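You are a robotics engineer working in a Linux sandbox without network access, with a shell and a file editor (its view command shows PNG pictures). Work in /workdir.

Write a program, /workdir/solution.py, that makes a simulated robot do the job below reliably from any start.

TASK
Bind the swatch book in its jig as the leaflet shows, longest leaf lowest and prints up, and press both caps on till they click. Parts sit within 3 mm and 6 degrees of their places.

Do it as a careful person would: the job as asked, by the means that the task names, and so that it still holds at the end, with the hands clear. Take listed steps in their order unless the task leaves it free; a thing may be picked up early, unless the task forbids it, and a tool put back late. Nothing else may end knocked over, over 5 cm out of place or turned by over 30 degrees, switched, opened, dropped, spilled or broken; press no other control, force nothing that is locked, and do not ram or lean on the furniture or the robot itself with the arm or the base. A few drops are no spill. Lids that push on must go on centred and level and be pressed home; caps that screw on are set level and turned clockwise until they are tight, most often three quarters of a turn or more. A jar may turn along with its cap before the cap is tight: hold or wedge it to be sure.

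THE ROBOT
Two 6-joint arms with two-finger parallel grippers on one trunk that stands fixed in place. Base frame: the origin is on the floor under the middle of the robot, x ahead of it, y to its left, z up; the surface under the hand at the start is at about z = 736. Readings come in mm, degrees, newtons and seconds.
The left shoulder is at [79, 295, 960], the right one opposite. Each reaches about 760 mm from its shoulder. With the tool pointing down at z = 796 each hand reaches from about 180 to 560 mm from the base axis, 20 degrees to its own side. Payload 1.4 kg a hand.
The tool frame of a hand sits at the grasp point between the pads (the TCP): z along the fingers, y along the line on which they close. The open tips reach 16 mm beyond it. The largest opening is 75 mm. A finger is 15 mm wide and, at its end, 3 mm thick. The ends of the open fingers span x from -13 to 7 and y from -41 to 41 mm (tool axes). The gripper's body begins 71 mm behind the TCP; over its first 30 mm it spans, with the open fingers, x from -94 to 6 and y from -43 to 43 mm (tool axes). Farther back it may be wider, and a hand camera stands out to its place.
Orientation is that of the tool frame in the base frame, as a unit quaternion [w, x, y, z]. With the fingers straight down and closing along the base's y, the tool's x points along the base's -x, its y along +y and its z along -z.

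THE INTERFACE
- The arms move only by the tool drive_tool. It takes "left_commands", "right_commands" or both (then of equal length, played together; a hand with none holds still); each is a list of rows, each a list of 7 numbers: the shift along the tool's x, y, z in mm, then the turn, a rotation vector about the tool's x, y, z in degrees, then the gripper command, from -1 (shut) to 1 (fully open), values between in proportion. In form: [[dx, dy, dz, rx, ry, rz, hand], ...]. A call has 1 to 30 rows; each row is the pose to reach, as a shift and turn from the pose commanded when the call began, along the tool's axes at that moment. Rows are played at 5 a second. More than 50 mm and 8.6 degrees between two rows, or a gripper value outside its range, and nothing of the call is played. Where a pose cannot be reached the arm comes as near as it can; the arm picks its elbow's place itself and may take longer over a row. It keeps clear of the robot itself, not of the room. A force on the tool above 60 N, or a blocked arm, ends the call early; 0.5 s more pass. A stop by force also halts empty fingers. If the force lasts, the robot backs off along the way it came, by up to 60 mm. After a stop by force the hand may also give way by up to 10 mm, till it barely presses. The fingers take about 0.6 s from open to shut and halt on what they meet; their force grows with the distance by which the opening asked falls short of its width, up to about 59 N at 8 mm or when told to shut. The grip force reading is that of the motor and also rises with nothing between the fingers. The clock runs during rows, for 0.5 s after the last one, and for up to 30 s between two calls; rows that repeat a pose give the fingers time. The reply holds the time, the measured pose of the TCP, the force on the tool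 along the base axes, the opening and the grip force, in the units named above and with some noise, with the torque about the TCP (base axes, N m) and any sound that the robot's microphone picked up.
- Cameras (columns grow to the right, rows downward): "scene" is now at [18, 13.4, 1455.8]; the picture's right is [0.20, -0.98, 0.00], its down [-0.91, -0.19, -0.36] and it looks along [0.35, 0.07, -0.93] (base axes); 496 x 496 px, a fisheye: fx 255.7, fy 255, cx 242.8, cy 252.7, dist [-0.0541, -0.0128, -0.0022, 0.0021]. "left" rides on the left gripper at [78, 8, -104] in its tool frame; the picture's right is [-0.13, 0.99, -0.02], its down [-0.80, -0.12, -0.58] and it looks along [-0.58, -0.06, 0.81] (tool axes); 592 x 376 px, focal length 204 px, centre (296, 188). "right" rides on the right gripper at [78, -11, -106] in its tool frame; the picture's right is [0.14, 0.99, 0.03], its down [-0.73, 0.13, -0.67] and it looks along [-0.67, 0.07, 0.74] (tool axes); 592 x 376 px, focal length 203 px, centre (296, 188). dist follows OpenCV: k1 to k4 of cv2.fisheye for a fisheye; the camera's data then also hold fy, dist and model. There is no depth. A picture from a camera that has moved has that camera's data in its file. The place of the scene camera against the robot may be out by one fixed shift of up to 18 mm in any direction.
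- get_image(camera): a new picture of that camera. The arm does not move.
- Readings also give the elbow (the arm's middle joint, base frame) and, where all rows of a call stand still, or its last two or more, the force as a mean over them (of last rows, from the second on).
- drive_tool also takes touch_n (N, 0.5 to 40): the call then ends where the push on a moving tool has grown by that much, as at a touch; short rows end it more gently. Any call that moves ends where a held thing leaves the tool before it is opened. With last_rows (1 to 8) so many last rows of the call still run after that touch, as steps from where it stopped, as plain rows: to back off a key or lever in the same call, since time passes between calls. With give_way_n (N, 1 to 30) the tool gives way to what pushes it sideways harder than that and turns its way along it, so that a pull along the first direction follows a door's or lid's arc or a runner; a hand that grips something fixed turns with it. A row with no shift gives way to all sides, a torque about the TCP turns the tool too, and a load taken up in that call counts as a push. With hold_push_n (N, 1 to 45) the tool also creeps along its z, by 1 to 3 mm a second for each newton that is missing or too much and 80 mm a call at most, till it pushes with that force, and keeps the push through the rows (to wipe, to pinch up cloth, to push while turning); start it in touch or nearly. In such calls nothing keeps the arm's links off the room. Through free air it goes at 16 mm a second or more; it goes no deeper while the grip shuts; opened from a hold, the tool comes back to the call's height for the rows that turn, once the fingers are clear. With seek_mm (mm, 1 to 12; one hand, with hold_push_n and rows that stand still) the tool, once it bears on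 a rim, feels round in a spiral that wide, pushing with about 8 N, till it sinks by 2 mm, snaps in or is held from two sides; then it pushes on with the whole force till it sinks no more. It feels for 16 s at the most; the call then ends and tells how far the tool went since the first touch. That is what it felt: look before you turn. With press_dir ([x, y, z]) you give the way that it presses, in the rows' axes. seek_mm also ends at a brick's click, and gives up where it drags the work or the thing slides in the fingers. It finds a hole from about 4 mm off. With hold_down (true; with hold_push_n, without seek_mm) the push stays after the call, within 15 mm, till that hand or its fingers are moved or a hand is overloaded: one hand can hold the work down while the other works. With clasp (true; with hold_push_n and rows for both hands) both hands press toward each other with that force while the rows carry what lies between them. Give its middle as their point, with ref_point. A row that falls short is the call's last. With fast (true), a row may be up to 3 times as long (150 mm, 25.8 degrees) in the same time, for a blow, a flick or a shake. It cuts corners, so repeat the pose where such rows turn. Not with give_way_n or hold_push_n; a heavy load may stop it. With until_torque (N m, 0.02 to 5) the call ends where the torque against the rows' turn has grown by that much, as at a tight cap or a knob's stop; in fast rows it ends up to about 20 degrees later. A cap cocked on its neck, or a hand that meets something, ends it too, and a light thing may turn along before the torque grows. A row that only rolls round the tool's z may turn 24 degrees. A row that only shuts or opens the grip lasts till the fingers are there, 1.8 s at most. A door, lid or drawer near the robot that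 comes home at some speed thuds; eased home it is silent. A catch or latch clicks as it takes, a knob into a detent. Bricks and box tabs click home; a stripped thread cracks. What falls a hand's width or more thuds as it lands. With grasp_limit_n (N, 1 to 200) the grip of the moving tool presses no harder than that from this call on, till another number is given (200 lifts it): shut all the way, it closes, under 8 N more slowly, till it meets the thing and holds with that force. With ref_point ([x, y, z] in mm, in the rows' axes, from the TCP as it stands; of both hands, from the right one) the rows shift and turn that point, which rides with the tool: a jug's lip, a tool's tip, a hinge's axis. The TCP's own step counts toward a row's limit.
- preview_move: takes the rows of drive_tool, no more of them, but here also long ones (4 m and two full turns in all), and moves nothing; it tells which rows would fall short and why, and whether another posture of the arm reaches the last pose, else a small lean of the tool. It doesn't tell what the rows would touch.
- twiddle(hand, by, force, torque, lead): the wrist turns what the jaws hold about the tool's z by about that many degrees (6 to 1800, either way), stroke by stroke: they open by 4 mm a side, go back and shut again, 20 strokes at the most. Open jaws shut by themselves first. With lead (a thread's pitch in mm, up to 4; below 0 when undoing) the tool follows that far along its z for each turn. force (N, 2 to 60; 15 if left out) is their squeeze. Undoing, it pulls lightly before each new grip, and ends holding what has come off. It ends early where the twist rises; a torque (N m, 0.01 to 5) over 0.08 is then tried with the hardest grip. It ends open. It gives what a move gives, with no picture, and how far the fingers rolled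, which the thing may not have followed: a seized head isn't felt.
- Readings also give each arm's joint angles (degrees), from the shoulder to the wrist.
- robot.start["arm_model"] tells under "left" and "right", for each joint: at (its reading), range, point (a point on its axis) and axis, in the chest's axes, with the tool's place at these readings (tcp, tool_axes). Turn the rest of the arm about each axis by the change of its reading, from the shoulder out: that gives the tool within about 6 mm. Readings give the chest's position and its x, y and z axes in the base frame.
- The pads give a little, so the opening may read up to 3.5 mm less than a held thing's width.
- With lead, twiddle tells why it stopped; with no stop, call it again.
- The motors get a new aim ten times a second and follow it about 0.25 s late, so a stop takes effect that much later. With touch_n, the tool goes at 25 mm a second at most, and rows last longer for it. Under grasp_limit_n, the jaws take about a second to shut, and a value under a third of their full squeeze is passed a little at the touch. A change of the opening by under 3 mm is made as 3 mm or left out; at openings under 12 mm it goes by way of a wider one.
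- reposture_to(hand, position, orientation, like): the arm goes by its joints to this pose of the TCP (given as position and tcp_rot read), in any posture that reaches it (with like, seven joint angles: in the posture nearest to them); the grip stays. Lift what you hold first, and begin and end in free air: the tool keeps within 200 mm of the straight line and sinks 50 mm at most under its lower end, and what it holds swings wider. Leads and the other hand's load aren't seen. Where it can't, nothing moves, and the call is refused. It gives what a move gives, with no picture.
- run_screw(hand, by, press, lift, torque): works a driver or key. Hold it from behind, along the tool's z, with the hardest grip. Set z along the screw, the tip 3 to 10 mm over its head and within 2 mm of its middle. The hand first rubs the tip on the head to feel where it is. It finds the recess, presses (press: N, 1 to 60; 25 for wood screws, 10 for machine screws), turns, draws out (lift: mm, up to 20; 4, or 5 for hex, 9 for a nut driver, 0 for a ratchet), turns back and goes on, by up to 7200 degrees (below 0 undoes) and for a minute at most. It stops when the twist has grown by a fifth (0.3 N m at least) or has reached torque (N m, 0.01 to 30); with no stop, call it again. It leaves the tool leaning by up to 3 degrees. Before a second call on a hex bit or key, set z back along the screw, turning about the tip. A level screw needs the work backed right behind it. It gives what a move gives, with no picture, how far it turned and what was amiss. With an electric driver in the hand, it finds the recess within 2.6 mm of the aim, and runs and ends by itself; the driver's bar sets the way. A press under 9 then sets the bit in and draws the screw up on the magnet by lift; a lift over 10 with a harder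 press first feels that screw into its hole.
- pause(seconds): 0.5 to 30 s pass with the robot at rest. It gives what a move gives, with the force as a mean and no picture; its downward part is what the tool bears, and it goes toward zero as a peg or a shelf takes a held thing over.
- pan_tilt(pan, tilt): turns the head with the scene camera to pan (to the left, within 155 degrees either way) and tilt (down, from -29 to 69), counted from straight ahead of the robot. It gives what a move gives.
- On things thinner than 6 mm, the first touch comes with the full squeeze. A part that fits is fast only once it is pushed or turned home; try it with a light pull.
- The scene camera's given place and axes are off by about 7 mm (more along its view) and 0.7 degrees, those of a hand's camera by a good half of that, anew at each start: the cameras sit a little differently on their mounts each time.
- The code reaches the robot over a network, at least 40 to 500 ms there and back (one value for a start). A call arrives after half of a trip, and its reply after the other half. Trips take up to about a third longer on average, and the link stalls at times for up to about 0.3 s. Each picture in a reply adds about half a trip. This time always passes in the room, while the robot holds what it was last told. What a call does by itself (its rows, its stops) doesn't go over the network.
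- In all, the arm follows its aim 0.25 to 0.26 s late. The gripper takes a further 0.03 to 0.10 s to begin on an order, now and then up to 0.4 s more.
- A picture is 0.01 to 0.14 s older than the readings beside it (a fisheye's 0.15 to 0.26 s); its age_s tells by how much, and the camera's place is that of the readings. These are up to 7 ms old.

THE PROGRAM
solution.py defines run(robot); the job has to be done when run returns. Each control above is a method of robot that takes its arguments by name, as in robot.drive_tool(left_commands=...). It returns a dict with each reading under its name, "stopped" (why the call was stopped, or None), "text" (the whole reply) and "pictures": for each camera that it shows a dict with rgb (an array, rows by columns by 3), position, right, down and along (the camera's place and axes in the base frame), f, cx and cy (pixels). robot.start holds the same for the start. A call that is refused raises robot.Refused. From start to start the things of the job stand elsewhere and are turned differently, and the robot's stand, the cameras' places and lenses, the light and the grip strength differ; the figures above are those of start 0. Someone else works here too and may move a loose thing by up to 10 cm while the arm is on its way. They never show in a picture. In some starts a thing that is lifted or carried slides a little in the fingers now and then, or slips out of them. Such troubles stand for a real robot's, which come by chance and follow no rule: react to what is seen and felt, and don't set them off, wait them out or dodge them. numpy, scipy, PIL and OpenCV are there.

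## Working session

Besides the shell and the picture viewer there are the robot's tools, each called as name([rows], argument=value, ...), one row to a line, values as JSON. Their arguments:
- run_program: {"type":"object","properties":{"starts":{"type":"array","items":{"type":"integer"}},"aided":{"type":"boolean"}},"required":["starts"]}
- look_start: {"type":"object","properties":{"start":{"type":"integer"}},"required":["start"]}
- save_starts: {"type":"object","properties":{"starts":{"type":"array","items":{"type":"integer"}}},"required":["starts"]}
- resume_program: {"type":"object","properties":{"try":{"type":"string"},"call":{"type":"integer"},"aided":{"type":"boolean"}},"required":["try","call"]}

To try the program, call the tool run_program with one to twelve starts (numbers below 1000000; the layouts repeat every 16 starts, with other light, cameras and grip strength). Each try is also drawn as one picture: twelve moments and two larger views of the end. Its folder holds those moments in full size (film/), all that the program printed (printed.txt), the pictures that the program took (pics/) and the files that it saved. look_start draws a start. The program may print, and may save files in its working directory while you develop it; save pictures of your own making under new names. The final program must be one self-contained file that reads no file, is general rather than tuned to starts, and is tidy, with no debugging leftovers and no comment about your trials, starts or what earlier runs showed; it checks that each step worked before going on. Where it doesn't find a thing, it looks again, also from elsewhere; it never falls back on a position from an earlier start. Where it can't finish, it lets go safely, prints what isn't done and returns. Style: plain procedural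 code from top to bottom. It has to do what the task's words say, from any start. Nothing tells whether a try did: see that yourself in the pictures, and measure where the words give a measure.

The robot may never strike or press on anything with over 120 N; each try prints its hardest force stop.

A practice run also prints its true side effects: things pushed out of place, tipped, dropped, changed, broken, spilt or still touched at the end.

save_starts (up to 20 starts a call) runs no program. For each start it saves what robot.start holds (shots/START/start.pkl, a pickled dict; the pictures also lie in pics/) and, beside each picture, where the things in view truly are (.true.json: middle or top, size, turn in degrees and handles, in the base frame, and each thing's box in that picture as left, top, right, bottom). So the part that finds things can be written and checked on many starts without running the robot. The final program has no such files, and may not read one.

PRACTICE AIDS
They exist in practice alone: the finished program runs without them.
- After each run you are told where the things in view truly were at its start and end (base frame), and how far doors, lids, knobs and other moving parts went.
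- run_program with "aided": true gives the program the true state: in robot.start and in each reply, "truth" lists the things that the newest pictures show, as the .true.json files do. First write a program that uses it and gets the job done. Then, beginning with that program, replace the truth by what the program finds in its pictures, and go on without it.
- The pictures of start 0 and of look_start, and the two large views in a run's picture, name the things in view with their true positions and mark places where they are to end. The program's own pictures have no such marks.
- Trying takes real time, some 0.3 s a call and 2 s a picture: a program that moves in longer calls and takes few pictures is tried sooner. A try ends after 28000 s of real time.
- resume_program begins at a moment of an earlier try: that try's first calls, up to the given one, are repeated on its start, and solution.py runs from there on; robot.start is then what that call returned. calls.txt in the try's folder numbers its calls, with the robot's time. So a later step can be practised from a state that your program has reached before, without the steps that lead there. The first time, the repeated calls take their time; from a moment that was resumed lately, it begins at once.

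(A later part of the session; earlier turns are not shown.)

```bash
cd /workdir; ls; ls dev; ls runs | tail -20; wc -l dev/*.py
```

```text
__pycache__
build.sh
dev
dev_bak4
mont.py
p.sh
pics
resume.sh
runs
shots
solution.py
start0
tab.py
body.npy
body.py
cal_err.py
cal_fing.py
cal_jig.py
cal_jig2.py
cal_jig3.py
cal_kin.py
caps.py
col.py
collect1.py
dbg.py
ed.py
errors.pkl
exp2.py
exp3.py
exp4.py
exp5.py
exp6.py
exp7.py
exp8.py
exp_base.py
hand.py
hist.py
job.py
job_resume.py
kin.py
lay.py
layouts.pkl
leaves.py
lib0.py
lint.py
mounts.pkl
move.py
off.py
reach.py
rect.py
scenes.pkl
score.py
setup.py
show.py
sol_run023.txt
t_hov.py
t_insp.py
t_leaf.py
t_post0.py
t_scene.py
t_skew.py
t_step.py
t_tip.py
t_tips2.py
t_tips3.py
t_title.py
t_title0.py
t_x.py
things.py
things_old.py
tools.py
vis.py
vis0.py
vt.py
026_start4
027_start11
027_start12
028_start11
029_start1602
029_start1605
029_start1608
029_start1615
030_start1602
031_start1602
032_start1600
032_start1602
032_start1609
032_start1610
032_start1614
032_start1615
033_start2
034_start1602
035_start2
036_start1602
    21 dev/body.py
    14 dev/cal_err.py
    43 dev/cal_fing.py
    22 dev/cal_jig.py
    40 dev/cal_jig2.py
    38 dev/cal_jig3.py
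    25 dev/cal_kin.py
   223 dev/caps.py
    17 dev/col.py
   178 dev/collect1.py
    41 dev/dbg.py
     8 dev/ed.py
    53 dev/exp2.py
    22 dev/exp3.py
    20 dev/exp4.py
    14 dev/exp5.py
    18 dev/exp6.py
    17 dev/exp7.py
     9 dev/exp8.py
    46 dev/exp_base.py
   161 dev/hand.py
     9 dev/hist.py
    39 dev/job.py
    40 dev/job_resume.py
    94 dev/kin.py
    21 dev/lay.py
   264 dev/leaves.py
    56 dev/lib0.py
     9 dev/lint.py
   317 dev/move.py
    12 dev/off.py
    26 dev/reach.py
    11 dev/rect.py
    16 dev/score.py
   121 dev/setup.py
    13 dev/show.py
    11 dev/t_hov.py
    12 dev/t_insp.py
    19 dev/t_leaf.py
    16 dev/t_post0.py
    21 dev/t_scene.py
     5 dev/t_skew.py
    12 dev/t_step.py
    10 dev/t_tip.py
    20 dev/t_tips2.py
    13 dev/t_tips3.py
    10 dev/t_title.py
    15 dev/t_title0.py
     9 dev/t_x.py
   232 dev/things.py
   215 dev/things_old.py
    20 dev/tools.py
   218 dev/vis.py
    50 dev/vis0.py
    24 dev/vt.py
  3010 total
```

```bash
cd /workdir; cat dev/kin.py dev/move.py
```

```text
import itertools
import re

import cv2
import numpy as np
from scipy.optimize import least_squares
from scipy.spatial.transform import Rotation

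HANDS = ("left", "right")
SIDE = {"left": 1, "right": -1}
UP = np.array([0.0, 0.0, 1.0])

# ---------------------------------------------------------------- poses (4 x 4, mm, degrees)


def pose(shift=(0, 0, 0), turn=(0, 0, 0)):
    T = np.eye(4)
    T[:3, :3] = cv2.Rodrigues(np.radians(np.array(turn, float)))[0]
    T[:3, 3] = shift
    return T


def inv(T):
    return np.linalg.inv(T)


def put(T, points):
    return np.asarray(points, float) @ T[:3, :3].T + T[:3, 3]


def turn_of(T):
    return np.degrees(Rotation.from_matrix(T[:3, :3]).as_rotvec())


def heading_of(T):
    return np.degrees(np.arctan2(T[1, 0], T[0, 0]))


def levelled(T):
    return pose(T[:3, 3], (0, 0, heading_of(T)))


def norm(v):
    return float(np.linalg.norm(v))


# ---------------------------------------------------------------- the arms' geometry


def arm_links(model, chest):
    point, axis = np.array(model["point"]), np.array(model["axis"])
    wrist = point[5] + axis[5] * (axis[5] @ (point[4] - point[5]))
    fore = point[4] - point[3]
    return {
        "base": np.array([*point[0, :2], point[1, 2]]) + chest,
        "offset": norm((point[1] - point[0])[:2]),
        "upper": norm(point[3] - point[1]),
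        "fore": norm(fore),
        "bend": model["at"][1] + model["at"][3] - np.degrees(np.arccos(fore[2] / norm(fore))),
        "wrist": norm(wrist - point[4]),
        "tool": np.array(model["tool_axes"]) @ (model["tcp"] - wrist),
    }


def forward(arm, q):
    T = pose(arm["base"], (0, 0, q[0])) @ pose((arm["offset"], 0, 0), (0, q[1], 0))
    T = T @ pose((0, 0, arm["upper"]), (0, q[2] - arm["bend"], 0))
    T = T @ pose((0, 0, arm["fore"]), (0, q[3] + arm["bend"], 0))
    T = T @ pose((0, 0, arm["wrist"]), (q[4], 0, 0)) @ pose(turn=(0, 0, q[5]))
    return T @ pose(arm["tool"])


def slopes(arm, q, carried=np.eye(4)):
    """How a pose that the tool carries shifts and turns (rows) for a degree of each joint (columns)."""
    T, *moved = (forward(arm, q + step) @ carried for step in [0, *np.eye(6) / 100])
    return 100 * np.column_stack([np.r_[(M - T)[:3, 3], turn_of(M @ inv(T))] for M in moved])


def joints_for(arm, T, error=0):
    """Joint readings for a tool pose, and how far (about degrees) it lies inside the arm's limits."""
    w = T[:3, 3] - T[:3, :3] @ arm["tool"] - arm["base"]
    swing = np.degrees(np.arctan2(w[1], w[0]))
    M = pose(turn=(0, 0, -swing)) @ T
    pitch = np.arctan2(M[0, 2], M[2, 2]) % (2 * np.pi)
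    lean, roll = np.degrees([np.arcsin(np.clip(-M[1, 2], -1, 1)), np.arctan2(M[1, 0], M[1, 1])])
    out = np.hypot(w[0], w[1]) - arm["offset"] - arm["wrist"] * np.sin(pitch)
    up = w[2] - arm["wrist"] * np.cos(pitch)
    a, b, span = arm["upper"], arm["fore"], np.hypot(out, up)
    elbow = np.arccos(np.clip((span**2 - a * a - b * b) / (2 * a * b), -1, 1))
    lift = np.arctan2(out, up) - np.arctan2(b * np.sin(elbow), a + b * np.cos(elbow))
    lift, elbow = np.degrees(lift), np.degrees(elbow) + arm["bend"]
    q = np.array([swing, lift, elbow, np.degrees(pitch) - lift - elbow, lean, roll]) - error
    room = min((a + b - span) / 3, (out - 110) / 3, 153 - q[2], 88 - abs(q[3]), 88 - abs(q[4]), 118 - abs(q[5]))
    return q, room
# ---------------------------------------------------------------- moving and looking

TIP = 15.7  # the fingertips' reach beyond the TCP
TIP_CORNERS = np.array([(-10, 0, TIP), (7, 0, TIP)])
EMPTY = 8.0  # shut fingers that are closer than this hold nothing
# Per joint: how far friction keeps it behind its command (going down, going up), the run-up from which it comes to
# rest repeatably, its range, and its stiffness in N mm a radian.
TRAIL = np.array([[-0.4, -1.8, -0.7, -0.75, -0.8, -0.75], [0.4, 1.35, 0.8, 0.6, 0.85, 0.75]])
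RUN_UP = np.array([0.7, 0.9, 0.7, -1.7, 1.7, 1.0])
RANGE = np.array([[-140, -85, 10, -89, -89, -119.5], [140, 110, 165, 89, 89, 119.5]])
STIFFNESS = np.array([80, 76, 76, 11, 10, 10]) * 1000.0
SWING = 330.0  # this close to its base, a hand swings clear of what stands at the back of the table
NEAR = 280.0  # nearer than this, a rising or turning hand may meet the robot's body


class Setback(Exception):
    """A step did not work."""


def listen(arm, reply):
    """A cap snaps as it goes home, and pops if it comes loose again."""
    arm["heard"] += re.findall(r"\b(click|snap|pop)\b", reply["text"])


def read(arm, reply):
    hand, side = arm["hand"], SIDE[arm["hand"]]
    swing, lift, _, elbow, pitch, lean, roll = reply[hand + "_joint angles"]
    q = np.array([-side * swing, lift, elbow, pitch, side * (90 - lean), -side * roll])
    q += np.linalg.pinv(slopes(arm, q)[:3]) @ (reply[hand + "_position"] - forward(arm, q)[:3, 3])
    arm.update(joints=q, posture=reply[hand + "_joint angles"], width=reply[hand + "_grip_width"],
               force=reply[hand + "_wrist_force"])
    listen(arm, reply)


def new_arm(robot, hand, heard):
    arm = arm_links(robot.start["arm_model"][hand], robot.start["chest position"])
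    arm.update(robot=robot, hand=hand, error=np.zeros(6), kick=np.full((2, 6), 1.25), opening=OPEN, held=None,
               parked=False, adrift=False, hitches=[], heard=heard)
    read(arm, robot.start)
    mount = inv(tool(arm)) @ camera_pose(robot.start["pictures"][hand])
    arm.update(aim=arm["joints"], given_mount=mount, mount=mount, lens=robot.start["pictures"][hand])
    return arm


def tool(arm):
    return forward(arm, arm["joints"] + arm["error"])


def reaches(arm, T, margin=2):
    return joints_for(arm, T, arm["error"])[1] > margin


def strain(arm, T):
    """The cost of working at a pose: with its elbow nearly straight the arm is hard to steer."""
    return max(0, 62 - joints_for(arm, T, arm["error"])[0][2]) ** 2 / 60


def raised(T, height):
    return pose((0, 0, height)) @ T


def tool_at(place, heading, pitch=0, roll=0):
    """The tool with its fingertips at a place and its camera toward heading; pitch brings the camera overhead."""
    return pose(place, (0, 0, heading)) @ pose(turn=(180 + roll, 0, 0)) @ pose(turn=(0, pitch, 0)) @ pose((0, 0, -TIP))


def heel(T):
    """How far a fingertip's lower corner lies below its middle."""
    return put(T, (0, 0, TIP))[2] - put(T, TIP_CORNERS)[:, 2].min()


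def bearing(arm, point):
    return np.degrees(np.arctan2(*(point - arm["base"])[1::-1]))


def leaned(arm, T, pivot, lean):
    """T tipped about a pivot toward the arm, which lets the arm reach farther."""
    return pose(pivot, put(pose(turn=(0, 0, bearing(arm, pivot))), (0, -lean, 0))) @ pose(-pivot) @ T


def commands(arm, rows):
    steps = [inv(forward(arm, arm["aim"])) @ forward(arm, q) for q in rows]
    grip = 2 * arm["opening"] / OPEN - 1
    return {arm["hand"] + "_commands": [np.r_[step[:3, 3], turn_of(step), grip].tolist() for step in steps]}


def unhindered(arm, T):
    """Whether the arm keeps clear of the robot's own body at a pose and above it, with a little to spare."""
    def clear(height):
        row = joints_for(arm, pose((*(14 * inward / norm(inward)), height)) @ T, arm["error"])[0]
        text = arm["robot"].preview_move(**commands(arm, [row]))["text"]
        return "no clear posture" not in text or "other arm" in text

    if any(norm((T - other)[:2, 3]) < 25 and norm(turn_of(inv(T) @ other)) < 12 for other in arm["hitches"]):
        return False
    x, y = abs(arm["base"][:2])
    inward = [x, np.clip(T[1, 3], -y, y)] - T[:2, 3]
    return T[0, 3] > 340 or all(clear(height) for height in (-8, 48, 20))


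def regain_aim(arm):
    """Rows count from the commanded pose. After a call that ended early, command a known one."""
    T = forward(arm, arm["aim"])
    quaternion = np.roll(Rotation.from_matrix(T[:3, :3]).as_quat(), 1)
    try:
        read(arm, arm["robot"].reposture_to(hand=arm["hand"], position=T[:3, 3].tolist(),
                                            orientation=quaternion.tolist(), like=list(arm["posture"])))
        arm["adrift"] = False
    except arm["robot"].Refused as refusal:
        print(f"{arm['hand']} arm: {refusal}")


def play(arm, aims, hold=0, **options):
    """Command the joints through these angles, in as many rows as that takes."""
    rows = [arm["aim"]]
    for aim in np.clip(aims, *RANGE):
        step = inv(forward(arm, rows[-1])) @ forward(arm, aim)
        count = max(norm(step[:3, 3]) / 42, norm(turn_of(step)) / 7.5, abs(aim - rows[-1]).max() / 7.5)
        rows += list(np.linspace(rows[-1], aim, int(count) + 2)[1:])
    rows = rows[1:] + rows[-1:] * hold
    while rows:
        reply = arm["robot"].drive_tool(**commands(arm, rows[:30]), **options)
        read(arm, reply)
        arm.update(aim=rows[:30][-1], parked=False)
        if reply["stopped"] or "out of reach" in reply["text"]:
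            arm.update(aim=arm["joints"], adrift=True, hitches=arm["hitches"] + [tool(arm)] * ("body" in reply["text"]))
            raise Setback(reply["stopped"] or "the arm fell short")
        if arm["held"] is not None and arm["width"] < EMPTY:
            raise Setback("it slipped out of the fingers")
        rows = rows[30:]


def follow(arm, poses, hold=0):
    """Bring the tool through these poses, each joint commanded ahead by as much as it trails."""
    last, lead, aims = arm["joints"], arm["aim"] - arm["joints"], []
    for T in poses:
        q = joints_for(arm, T, arm["error"])[0]
        last, lead = q, np.clip(lead + 12 * (q - last), *TRAIL)
        aims.append(q + lead)
    play(arm, aims, hold)


def between(A, B, part):
    T = A @ pose(turn=part * turn_of(inv(A) @ B))
    T[:3, 3] += part * (B - A)[:3, 3]
    return T


def eased(count):
    return (1 - np.cos(np.linspace(0, np.pi, int(count) + 5)[1:])) / 2


def line(A, B):
    return [between(A, B, part) for part in eased(max(norm((B - A)[:3, 3]) / 15, norm(turn_of(inv(A) @ B)) / 4))]


def move(arm, T):
    follow(arm, line(tool(arm), T), 3)


def settle(arm, T):
    """Come down to a pose with every joint taking its run-up."""
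    follow(arm, line(tool(arm), forward(arm, joints_for(arm, T)[0] - RUN_UP)), 1)
    move(arm, T)


def swung(arm, T, height):
    """The tool pose T raised by a turn of the shoulder alone."""
    q = joints_for(arm, T)[0]
    q[1] += height / slopes(arm, q)[2, 1]
    return forward(arm, q)


def point_of(arm):
    """What the hand aims with: the thing it holds, or else its fingertips."""
    return pose((0, 0, TIP)) if arm["held"] is None else arm["held"]


def above(arm, T):
    return ((tool(arm) - T) @ point_of(arm))[2, 3]


def tap_wrist(arm, T, rest, slack):
    """Tap the wrist joints, which stick when moved slowly, till the shoulder alone can bring the tool to T.

    Returns the number of taps."""
    goal = T @ point_of(arm)
    for taps in range(8):
        q, now = arm["joints"], tool(arm) @ point_of(arm)
        J = slopes(arm, q + arm["error"], point_of(arm))[[0, 1, 2, 5]]
        need = np.linalg.solve(J[:, [1, 3, 4, 5]], np.r_[(goal - now)[:3, 3], turn_of(goal @ inv(now))[2]])
        need = np.r_[0, 0, 0, need[1:]]
        if norm(J @ need) < slack + 0.04 * taps:
            break
        need = np.clip(need, -0.6, 0.6) * (abs(need) * np.linalg.norm(J, axis=0) > slack / 2)
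        rest, side = np.r_[rest[:3], (q + TRAIL.mean(0))[3:]], ((need > 0).astype(int), range(6))
        play(arm, [rest, rest + np.sign(need) * arm["kick"][side] + 2 * need, rest], 1)
        TAPS.append((SPY[0].n, arm["hand"], q, need, np.sign(need) * arm["kick"][side] + 2 * need, rest, arm["joints"]))  #D
        shortfall = np.sign(need) * np.clip(need + q - arm["joints"], -0.3, 0.3)
        arm["kick"][side] = np.clip(arm["kick"][side] + 0.7 * shortfall, 0.7, 1.9)
    return taps


def take_aim(arm, T, see, slack, rounds=3):
    """Look and tap in turns. see(T) tells by the hand's camera where the tool pose T lies.

    Returns that pose, and whether the aim is steady."""
    rest = arm["joints"] + TRAIL.mean(0)
    for _ in range(rounds):
        T = see(T)
        off = six(inv(T @ point_of(arm)) @ tool(arm) @ point_of(arm))  #D
        taps = tap_wrist(arm, T, rest, slack)
        say(' hover', off, 'taps', taps, 'elbow', int(arm['joints'][2]))  #D
        if taps <= 1:
            break
    return T, taps <= 4


def line_up(arm, T, see, height, slack):
    """Hover this high over the tool pose T, from where the shoulder alone brings the tool to it. Returns T as seen."""
    for _ in range(3):
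        settle(arm, swung(arm, T, height))
        T, steady = take_aim(arm, T, see, slack)
        if steady and abs(above(arm, T) - height) < 5:
            break
    return T


def dip(arm, T, depth):
    """Lower the tool by the shoulder to the height of T, and from there straight down."""
    way = [swung(arm, tool(arm), -above(arm, T) * part) for part in (0.05, 0.1, 0.3, 0.55, 0.8, 1)]
    follow(arm, way + [raised(way[-1], -z) for z in np.linspace(0, depth, int(depth / 2.5) + 2)[1:]], 3)


def way_out(arm, T, height, swings):
    """Poses that lead from T up to a height, and to where the hand is free to turn or to swing round the arm's base."""
    rise, out = max(0, height - T[2, 3]), (T[:3, 3] - arm["base"]) * [1, 1, 0]
    spare = min(T[0, 3] - NEAR, put(T, -arm["tool"])[0] + 75 - NEAR) - 40 * arm["adrift"]
    top = pose((np.clip(-spare, 0, 0.6 * rise), 0, rise)) @ T
    if spare < 0:
        return [T, top, pose((-spare * (T[2, 3] < height + 110), 0, rise)) @ T]
    return [T, top, pose(-out * swings * np.clip(1 - SWING / norm(out), 0, spare / out[0])) @ top]


def travel(arm, T, height):
    """Up to a height, round the arm's base, and down to a pose. A held thing stays level."""
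    def lines(poses):
        return [X for A, B in zip(poses, poses[1:]) if norm(A - B) > 1 for X in line(A, B)]

    swings = abs(bearing(arm, T[:3, 3]) - bearing(arm, tool(arm)[:3, 3])) > 8
    before, after = way_out(arm, tool(arm), height, swings), way_out(arm, T, height, swings)[::-1]
    slants = [inv(pose(X[:3, 3] * [1, 1, 0], (0, 0, heading_of(X)))) @ X for X in (before[-1], after[0])]
    first, last = (joints_for(arm, X)[0] for X in (before[-1], after[0]))
    arc = []
    for part in eased(abs(last - first).max() / 4):
        X = forward(arm, first + part * (last - first))
        arc.append(pose(X[:3, 3] * [1, 1, 0], (0, 0, heading_of(X))) @ between(*slants, part))
    follow(arm, lines(before) + arc + lines(after), 3)
    if arm["adrift"]:
        regain_aim(arm)


def grip_to(arm, opening, **options):
    arm["opening"] = min(opening, OPEN)
    play(arm, [arm["aim"]], 1 if opening else 4, **options)


def balanced(view, table):
    view["clear"] = np.pad(view["clear"][2:-2, 2:-2], 2)
    view["colour"] = (view["rgb"] / table_colour(view, table)).astype(np.float32)
    return view


def look(job, arm):
    reply = job["robot"].get_image(camera=arm["hand"])
    view = dict(reply["pictures"][arm["hand"]])
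    listen(arm, reply)
    arm["joints"] = joints_for(arm, camera_pose(view) @ inv(arm["given_mount"]))[0]
    view.update(joints=arm["joints"], pose=tool(arm) @ arm["mount"],
                clear=beside_gripper(view, arm["mount"], arm["width"]))
    return balanced(view, job["table"])


def park(job, arm):
    if not arm["parked"]:
        side = SIDE[arm["hand"]]
        travel(arm, tool_at((200, 500 * side, job["table"] + 200), 180 + 55 * side), job["table"] + 120)
        arm["parked"] = True


def go(job, arm, T):
    """Travel clear of the things on the table, with the other arm out of the way."""
    for other in job["arms"]:
        if other is not arm:
            park(job, other)
    travel(arm, T, job["table"] + 85)


def lookout(arm, point, heading, height, back=35, pitch=15):
    """The tool pose in reach, most like the one asked for, from which the hand's camera looks down on a point."""
    choices = itertools.product(range(-12, 61, 3), range(-180, 180, 10))
    for lean, turn in sorted(choices, key=lambda c: 4 * abs(c[0]) + abs(c[1])):
        T = leaned(arm, pose(point, (0, 0, heading + turn)) @ tool_at((-back, 0, height), 0, pitch), point, lean)
        if reaches(arm, T, 3) and unhindered(arm, T):
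            return T
    raise Setback("out of reach")


def survey(job):
    """The whole table as the head's camera sees it."""
    for arm in job["arms"]:
        park(job, arm)
    view = dict(job["robot"].get_image(camera="scene")["pictures"]["scene"])
    view.update(pose=job["head_error"] @ camera_pose(view), clear=np.ones(view["rgb"].shape[:2], np.float32))
    if job["leaflet"] is not None:
        hide(view["clear"], pixels(view, put(inv(view["pose"]), job["leaflet"])))
    return balanced(view, job["table"])
```

```bash
cd /workdir; cat dev/hand.py dev/leaves.py
```

```text
# ---------------------------------------------------------------- taking, setting down and leading onto the posts

HOVER = 7.0  # a thing is lined up this far above the posts' tips
GIVE = 0.85  # the opening reads this much less than a held thing's width


def cheapest(ways):
    return sorted(ways, key=lambda way: way[0])


def first(count, ways):
    return list(itertools.islice(ways, count))


def bare_spots(job, corners, headings):
    """(cost, pose) of places on the table close beside the jig where a thing with this outline can be put down."""
    view, half = survey(job), np.array([340, 200])
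    x, y = np.meshgrid(*[np.arange(-h, h, 2.0) for h in half])
    uv, seen = plane_pixels(view, *put(job["jig"], np.dstack([x, y, 0 * x - BOARD_THICK])).transpose(2, 0, 1))
    bare = cv2.medianBlur((seen * (sample(likeness(view, "clutter"), uv) < 0.7)).astype(np.uint8), 3)
    room = 2 * cv2.distanceTransform(np.pad(bare[1:-1, 1:-1], 1), cv2.DIST_L2, 5)
    x, y = np.meshgrid(*np.linspace(corners.min(0)[:2], corners.max(0)[:2], 40).T)
    body, spots = np.dstack([x, y, 0 * x]), []
    for along, side, heading in itertools.product(range(-200, 201, 20), (1, -1), headings):
        row = []
        for out in range(80, 161, 4):
            T = pose((along, side * out, -BOARD_THICK), (0, 0, heading)) @ pose(-corners[:4].mean(0))
            margin = sample(room, (put(T, body)[..., :2] + half) / 2, cv2.INTER_LINEAR).min()
            behind = side * inv(job["jig"])[1, 3] < 0
            if margin > 4:
                row.append((25 / min(margin, 25) + abs(along) / 100 + out / 100 + 2 * behind, job["jig"] @ T))
        spots += cheapest(row)[:1]
    say('spots', len(spots))  #D
    return cheapest(spots)


def works_at(arm, T, margin=2):
    return reaches(arm, T, margin) and reaches(arm, raised(T, 25))


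def shunned(job, T):
    """Extra cost for a grip like one that has been tried in vain."""
    return 4 * sum(norm((T - other)[:3, 3]) < 8 and norm(turn_of(inv(T) @ other)) < 25 for other in job["tried"])


def best_reach(job, choices, place):
    """The best arm and choice out of (cost, tool pose in the frame of place)."""
    ways = cheapest((cost + strain(arm, place @ T) + shunned(job, place @ T), arm, T)
                    for arm in job["arms"] for cost, T in choices if works_at(arm, raised(place @ T, -8), 4))
    for _, arm, T in ways:
        if unhindered(arm, place @ T):
            job["tried"].append(place @ T)
            return arm, T
    raise Setback("out of reach")


def close_in(arm, T, see, slack, floor, extra=0.5):
    """Bring the open fingers down onto a grip, aiming extra below it.

    What the thing lies on may stop them as far above the grip as floor."""
    for _ in range(7):
        T = line_up(arm, T, see, 13, 1.0)
        dip(arm, raised(T, -extra), 0)
        T = see(T)
        off, high = inv(T) @ tool(arm), above(arm, T)
        say(' high', high, six(off), floor, extra)  #D
        if -slack < high < max(slack + 0.4, (extra > 1.4) * (floor + min(extra, 3))) and (abs(off[:2, 3]) < (4, 3.5)).all():
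            return T
        if extra > 3 and high > slack:
            break
        extra += np.clip(0.5 * high, -1.5, 1.5)
    raise Setback("the fingers did not get into place")


def pinch(arm, width, force):
    """Shut the fingers on a thing of about this width. Returns its measured width."""
    grip_to(arm, 0, grasp_limit_n=force)
    say('width', arm['width'], width)  #D
    if abs(arm["width"] + GIVE - width) > 3:
        raise Setback("the grip missed")
    return arm["width"] + GIVE


def lift(arm, held):
    """Raise what the fingers grip, which has the pose held in the tool frame."""
    arm.update(held=held, origin=tool(arm) @ held)
    move(arm, raised(tool(arm), 30))


def let_go(arm, room=13):
    arm["held"] = None
    grip_to(arm, arm["width"] + room)
    move(arm, raised(tool(arm), 45))


def put_down(job, arm, spot):
    go(job, arm, raised(spot @ inv(arm["held"]), 10))
    move(arm, raised(spot @ inv(arm["held"]), -1))
    let_go(arm)


def free_hands(job, place):
    """After a setback, put back what is still held, unless it is on the posts.

    Returns where to look for the thing that was taken at place."""
    for arm in job["arms"]:
        held, arm["held"] = arm["held"], None
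        if held is not None:
            grip_to(arm, 0)
            if arm["width"] > EMPTY and arm["origin"] is not None:
                arm["held"] = held
                place = arm["origin"]
                put_down(job, arm, place)
            else:
                place = levelled(tool(arm) @ held)
                place[2, 3] = job["table"] + 15
        if not arm["opening"]:
            let_go(arm)
    return place


def lead_on(job, arm, entry, see_held):
    """Start the held thing onto the posts. entry is its pose at their tips, counted from midway between these."""
    def goal(shift):
        return arm["jig"] @ tips(job) @ entry @ pose(shift) @ inv(arm["held"])

    def see(_):
        see_jig(job, arm, see_held())
        return goal((x, y, 0))

    arm["jig"] = job["jig"]
    go(job, arm, goal((-20, 0, HOVER + 9)))
    for x, y in (0, 0), (0, 0), (-1.2, 0), (1.2, 0), (0, 1.2), (0, -1.2), (-2.4, 0), (2.4, 0):
        see_tips(job, see_jig(job, arm, see_held()))
        dip(arm, line_up(arm, goal((x, y, 0)), see, HOVER, 0.45), 7)
        depth = -above(arm, see(None))
        say(' entered', six(inv(goal((0, 0, 0)) @ arm["held"]) @ tool(arm) @ arm["held"]))  #D
        if 0.5 < depth < 4:
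            move(arm, raised(tool(arm), -6))
            depth = -above(arm, see(None))
            say(' entered', six(inv(goal((0, 0, 0)) @ arm["held"]) @ tool(arm) @ arm["held"]), 'again')  #D
        if depth > 4:
            arm["origin"] = None
            return
        move(arm, raised(tool(arm), HOVER + 5))
        move(arm, goal((-20, 0, HOVER + 5)))
    raise Setback("it did not go over the posts")


def visit_jig(job, arm, T):
    go(job, arm, T)
    arm["jig"] = job["jig"]
    return see_jig(job, arm, look(job, arm))


def views_of_posts(job):
    """Views of the posts from above, from one place after another."""
    point, heading = (job["jig"] @ tips(job))[:3, 3], heading_of(job["jig"])
    arm = nearest_arm(job, point)
    for height, back in (35, 30), (25, 40), (50, 20):
        yield visit_jig(job, arm, lookout(arm, point, heading, height, back))
# ---------------------------------------------------------------- the leaves

BITE = 0.7  # how far the fingertips are to reach below a leaf
RAIL = 27.0  # a rest's rails lie this far from the middle of a leaf on it


def middle_of(job, name):
    return np.array([job["size"] * (HEAD - LEAVES[name][0] / 2), 0, 0])


def seat(job, name):
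    """Where a leaf belongs, in the jig's frame."""
    return raised(job["book"], job["size"] * (COVER_THICK + THICK * (1 + list(LEAVES).index(name))))


def leaf_guesses(job, name, last):
    if last is not None:
        yield last
    found = match(survey(job), leaf_boxes(name, job["size"]), job["table"] + 18, (170, 780), (-580, 580),
                  range(0, 360, 4), count=5)
    say('scene', name, [(round(float(score), 2), T[:2, 3].round()) for score, T in found])  #D
    yield from (T for score, T in found if score > 0.6 * found[0][0])


def find_leaf(job, name, last):
    for guess in leaf_guesses(job, name, last):
        middle = put(guess, middle_of(job, name))
        arm = nearest_arm(job, middle)
        for height in 100, 60:
            go(job, arm, lookout(arm, middle, heading_of(guess), height, 30 + middle_of(job, name)[0]))
            place, quality = spot_leaf(look(job, arm), name, job["size"], middle, 60)
            say('found', name, quality, six(place))  #D
            if quality > 0.7:
                return place
    raise Setback("not found")


def leaf_grips(job, name):
    """(cost, tool pose in the leaf's frame, whether the camera then looks down through the holes), cheapest first."""
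    middle, grips = -middle_of(job, name)[0], []
    stations = [(back, 0) for back in (20, 30, 40, 50, middle) if back < 2 * middle]
    stations += [(middle, roll) for roll in (4, -4, 8, -8, 12, -12)]
    for (back, roll), turn, pitch in itertools.product(stations, (0, 180), range(-30, 31, 5)):
        depth = BITE + job["size"] * (THICK + HALF * np.sin(np.radians(abs(roll))))
        cost = abs(back - 40) / 10 + abs(pitch - 9) / 5 + 2 * abs(roll) + turn / 30
        grips.append((cost, tool_at((-back, 0, -depth), turn, pitch, roll), turn == roll == 0 <= pitch + 10 and back <= 50))
    return cheapest(grips)


def blindness(job, arm, hover, grip):
    """The cost of not seeing the far corners of the jig past a leaf that hovers at this pose in the jig's frame."""
    camera = grip @ arm["mount"]
    rays = put(inv(hover), END) - camera[:3, 3]
    crossings = camera[:3, 3] - rays * camera[2, 3] / rays[:, 2:]
    past_leaf = (abs(crossings[:, :2]) > job["size"] * np.array([HEAD, HALF]) + 6).any(1)
    return 2 * sum(~(past_leaf & shows_end(arm["lens"], inv(hover @ camera) @ pose((4, 0, 0))))) ** 2


def binding_grips(job, name):
    """(cost, arm, grip, tilt of the leaf about its length) with which the leaf can be brought over the posts."""
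    ways = []
    for arm, (cost, grip, sees_holes) in itertools.product(job["arms"], leaf_grips(job, name)):
        choices = []
        for tilt in range(-10, 11, 2):
            hover = tips(job) @ pose((0, 0, HOVER + THICK), (tilt, 0, 0))
            if sees_holes and reaches(arm, job["jig"] @ seat(job, name) @ pose(turn=(tilt, 0, 0)) @ grip, 3.5):
                extra = abs(tilt) / 1.5 + strain(arm, job["jig"] @ hover @ grip) + blindness(job, arm, hover, grip)
                choices.append((cost + extra, arm, grip, tilt))
        ways += cheapest(choices)[:1]
    return cheapest(ways)


def lies_low(job, place):
    return place[2, 3] < job["table"] + 13


def hindrance(job, arm, name, place, grip):
    """Extra cost of a grip: on the table a pitched finger gets little hold, and on a rest the rails are in its way."""
    cost = shunned(job, place @ grip) + strain(arm, place @ grip) / 2
    if lies_low(job, place):
        return cost + 0.6 * heel(grip) ** 2
    from_middle = abs(put(grip, TIP_CORNERS.mean(0)) - middle_of(job, name))[0]
    return cost + 3 * (abs(from_middle - RAIL * job["size"]) < 15)


def plan_leaf(job, name, place):
    """(arm, grip, tilt, spot): the leaf goes onto the posts with that tilt, or else to a spot for a new grip."""
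    binding = binding_grips(job, name)
    ways = cheapest((cost + hindrance(job, arm, name, place, grip), arm, grip, tilt, None)
                    for cost, arm, grip, tilt in binding if works_at(arm, place @ grip))
    ways = first(1, (way for way in ways if unhindered(way[1], place @ way[2])))
    if binding and (not ways or ways[0][0] > binding[0][0] + 7):
        picks = cheapest((cost + hindrance(job, arm, name, place, grip), arm, grip) for arm in job["arms"]
                         for cost, grip, _ in leaf_grips(job, name) if works_at(arm, place @ grip))
        picks = first(40, (pick for pick in picks if unhindered(pick[1], place @ pick[2])))
        outline = job["size"] * oblong(HEAD - LEAVES[name][0], HEAD, HALF, -THICK)
        relays, binding = [], cheapest((cost + 0.6 * heel(way[1]) ** 2, *way) for cost, *way in binding)
        for extra, spot in bare_spots(job, outline, range(-45, 46, 15)):
            onward = first(1, (way for way in binding if reaches(way[1], spot @ way[2], 7)))
            fitting = first(1, (pick for pick in picks if onward and works_at(pick[1], spot @ pick[2])))
            relays += [(4 + extra + pick[0] + way[0], spot, pick, way) for pick in fitting for way in onward]
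        ways += first(1, ((cost, *pick[1:], 0, spot) for cost, spot, pick, way in cheapest(relays)
                          if unhindered(pick[1], spot @ pick[2]) and unhindered(way[1], spot @ way[2])))
    if not ways:
        raise Setback("out of reach")
    return cheapest(ways)[0][1:]


def see_leaf(job, view, name, guess):
    seen, quality = leaf_near(view, name, job["size"], inv(view["pose"]) @ guess)
    if quality < 0.6:
        say('leaf quality', quality)  #D
        raise Setback("not where it was expected")
    return view["pose"] @ seen


def gauge(job, arm):
    """Pinch a leaf, whose width tells the size of the set."""
    job["widths"].append(pinch(arm, 2 * HALF * job["size"], 25))
    set_size(job, np.median(job["widths"]) / (2 * HALF))


def take_leaf(job, arm, name, place, grip):
    """Pick a leaf up by its long edges. Distances in pictures go by the set's size, so the first grip just gauges it."""
    def see(T):
        return see_leaf(job, look(job, arm), name, T @ inv(grip)) @ grip

    job["tried"].append(place @ grip)
    floor, extra = BITE + heel(grip), 0.5
    if lies_low(job, place):
        grip, floor, extra = raised(grip, floor), 0.5, 2.5
    grip_to(arm, 2 * HALF * job["size"] + 14)
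    go(job, arm, raised(place @ grip, 45))
    T = see(place @ grip)
    say('take', arm['hand'], six(grip), LOG[-1]['q'], six(T @ inv(grip)))  #D
    if not job["widths"]:
        close_in(arm, raised(T, -2), lambda T: raised(see(raised(T, 2)), -2), 2.3, floor + 5)
        gauge(job, arm)
        let_go(arm, 15)
        T = see(T)
    close_in(arm, T, see, 1.5, floor, extra)
    gauge(job, arm)
    lift(arm, inv(grip))
    see_held_leaf(job, arm, name)
    say('held', six(grip @ arm['held']))  #D


def see_held_leaf(job, arm, name):
    """A view in which the held leaf is measured anew and then masked out."""
    view = look(job, arm)
    place = see_leaf(job, view, name, tool(arm) @ arm["held"])
    arm["held"] = inv(tool(arm)) @ place
    outline = job["size"] * oblong(HEAD - LEAVES[name][0], HEAD, HALF, -THICK / 2)
    hide(view["clear"], pixels(view, put(inv(view["pose"]) @ place, outline)), 4)
    return view


def thread_leaf(job, arm, name, tilt):
    """Lower the held leaf over the posts, square it, and let go of it with the fingers just clear of the stack."""
    def see(_):
        see_jig(job, arm, see_held_leaf(job, arm, name))
        T = arm["jig"] @ goal @ inv(arm["held"])
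        say(' down', above(arm, T))  #D
        return raised(T, above(arm, T))

    lead_on(job, arm, pose((0, 0, THICK + abs(tilt) / 8 - 0.5), (tilt, 0, 0)), lambda: see_held_leaf(job, arm, name))
    below = max(0, -put(inv(arm["held"]), TIP_CORNERS)[:, 2].min() - THICK)
    height = min(seat(job, name)[2, 3] + 2.5 + below + abs(tilt) / 2, tips(job)[2, 3] - 3)
    goal = pose((*job["home"][:2], height), (0, 0, job["home"][2])) @ pose(turn=(tilt, 0, 0))
    move(arm, arm["jig"] @ goal @ inv(arm["held"]))
    take_aim(arm, None, see, 1.2, 2)
    let_go(arm)


def is_bound(job, name):
    """Whether the leaf lies flat on the stack with its holes round the posts."""
    for view in views_of_posts(job):
        seen, quality = leaf_near(view, name, job["size"], view["jig"] @ seat(job, name))
        off = inv(view["jig"] @ seat(job, name)) @ seen
        say('bound', name, quality, six(off), job["size"])  #D
        if quality > 0.6 and norm(off[:2, 3]) < 13 and off[2, 3] < 7 and norm(turn_of(off)) < 5:
            job["leaves"] += 1
            shift_book(job, *(inv(view["jig"]) @ seen)[:2, 3])
            see_tips(job, view, 3)
            return True
    return False


def bind_leaf(job, name):
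    place, job["tried"] = None, []
    for _ in range(10):
        try:
            place = find_leaf(job, name, free_hands(job, place))
            if norm((place - job["jig"] @ seat(job, name))[:2, 3]) < 10 and is_bound(job, name):
                return
            arm, grip, tilt, spot = plan_leaf(job, name, place)
            take_leaf(job, arm, name, place, grip)
            if spot is not None:
                put_down(job, arm, spot)
                place = spot
                continue
            thread_leaf(job, arm, name, tilt)
            place = job["jig"] @ seat(job, name)
            if is_bound(job, name):
                return
        except Setback as setback:
            say('SETBACK', setback)  #D
            print(f"{name}: {setback}")
    raise Setback(f"the {name} could not be bound")


def askew(job):
    """How far the middle of the most skewed leaf lies beside the back cover's centre line."""
    point, size = put(job["jig"] @ job["book"], (-140, 0, 20)), job["size"]
    arm = nearest_arm(job, point)
    grip_to(arm, OPEN)
    view = visit_jig(job, arm, lookout(arm, point, heading_of(job["jig"]), 55))
    cover = view["jig"] @ raised(job["book"], 0.7 * COVER_THICK)
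    job["book"] = job["book"] @ pose(turn=UP * find_skew(view, cover, -soft(view, "wood"), 100, 200, size * COVER_Y, 8))
    offsets = []
    for name, (length, colour) in list(LEAVES.items())[:3]:
        tail = size * (length - HEAD)
        skew = find_skew(view, view["jig"] @ seat(job, name), soft(view, colour), tail - 30, tail - 2, size * HALF, 4.5)
        offsets.append(abs(np.radians(skew) * middle_of(job, name)[0]))
    say('askew', np.array(offsets), heading_of(job["book"]))  #D
    return max(offsets)


def pinch_stack(job):
    """Even up the long leaves by pinching them together just above the back cover."""
    def see(_):
        see_jig(job, arm, look(job, arm))
        return arm["jig"] @ top @ grip

    def see_level(_):
        T = see(None)
        say(' stack', above(arm, T))  #D
        return raised(T, above(arm, T))

    top = seat(job, "spotted leaf") @ pose((-112 * job["size"], 0, 0))
    grips = [tool_at((0, 0, 0), turn, pitch) for turn in (0, 180) for pitch in range(-30, 31, 5)]
    arm, grip = best_reach(job, [(heel(grip), raised(grip, heel(grip))) for grip in grips], job["jig"] @ top)
    grip_to(arm, OPEN)
    visit_jig(job, arm, raised(job["jig"] @ top @ grip, 30))
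    dip(arm, line_up(arm, arm["jig"] @ top @ grip, see, HOVER + THICK, 1.0), 2.6 * THICK * job["size"])
    take_aim(arm, None, see_level, 0.8)
    grip_to(arm, 0, grasp_limit_n=15)
    say('stack width', arm['width'])  #D
    let_go(arm, 18)


def square_stack(job):
    """Whether the leaves lie square on the back cover, after evening them up as often as it takes."""
    job["tried"] = []
    for tolerance in 1.6, 1.8, 2.0, 2.3, 2.6, 2.8:
        try:
            free_hands(job, None)
            if askew(job) < tolerance:
                return True
            pinch_stack(job)
        except Setback as setback:
            say('SETBACK', setback)  #D
            print(f"squaring the leaves: {setback}")
    return False
```

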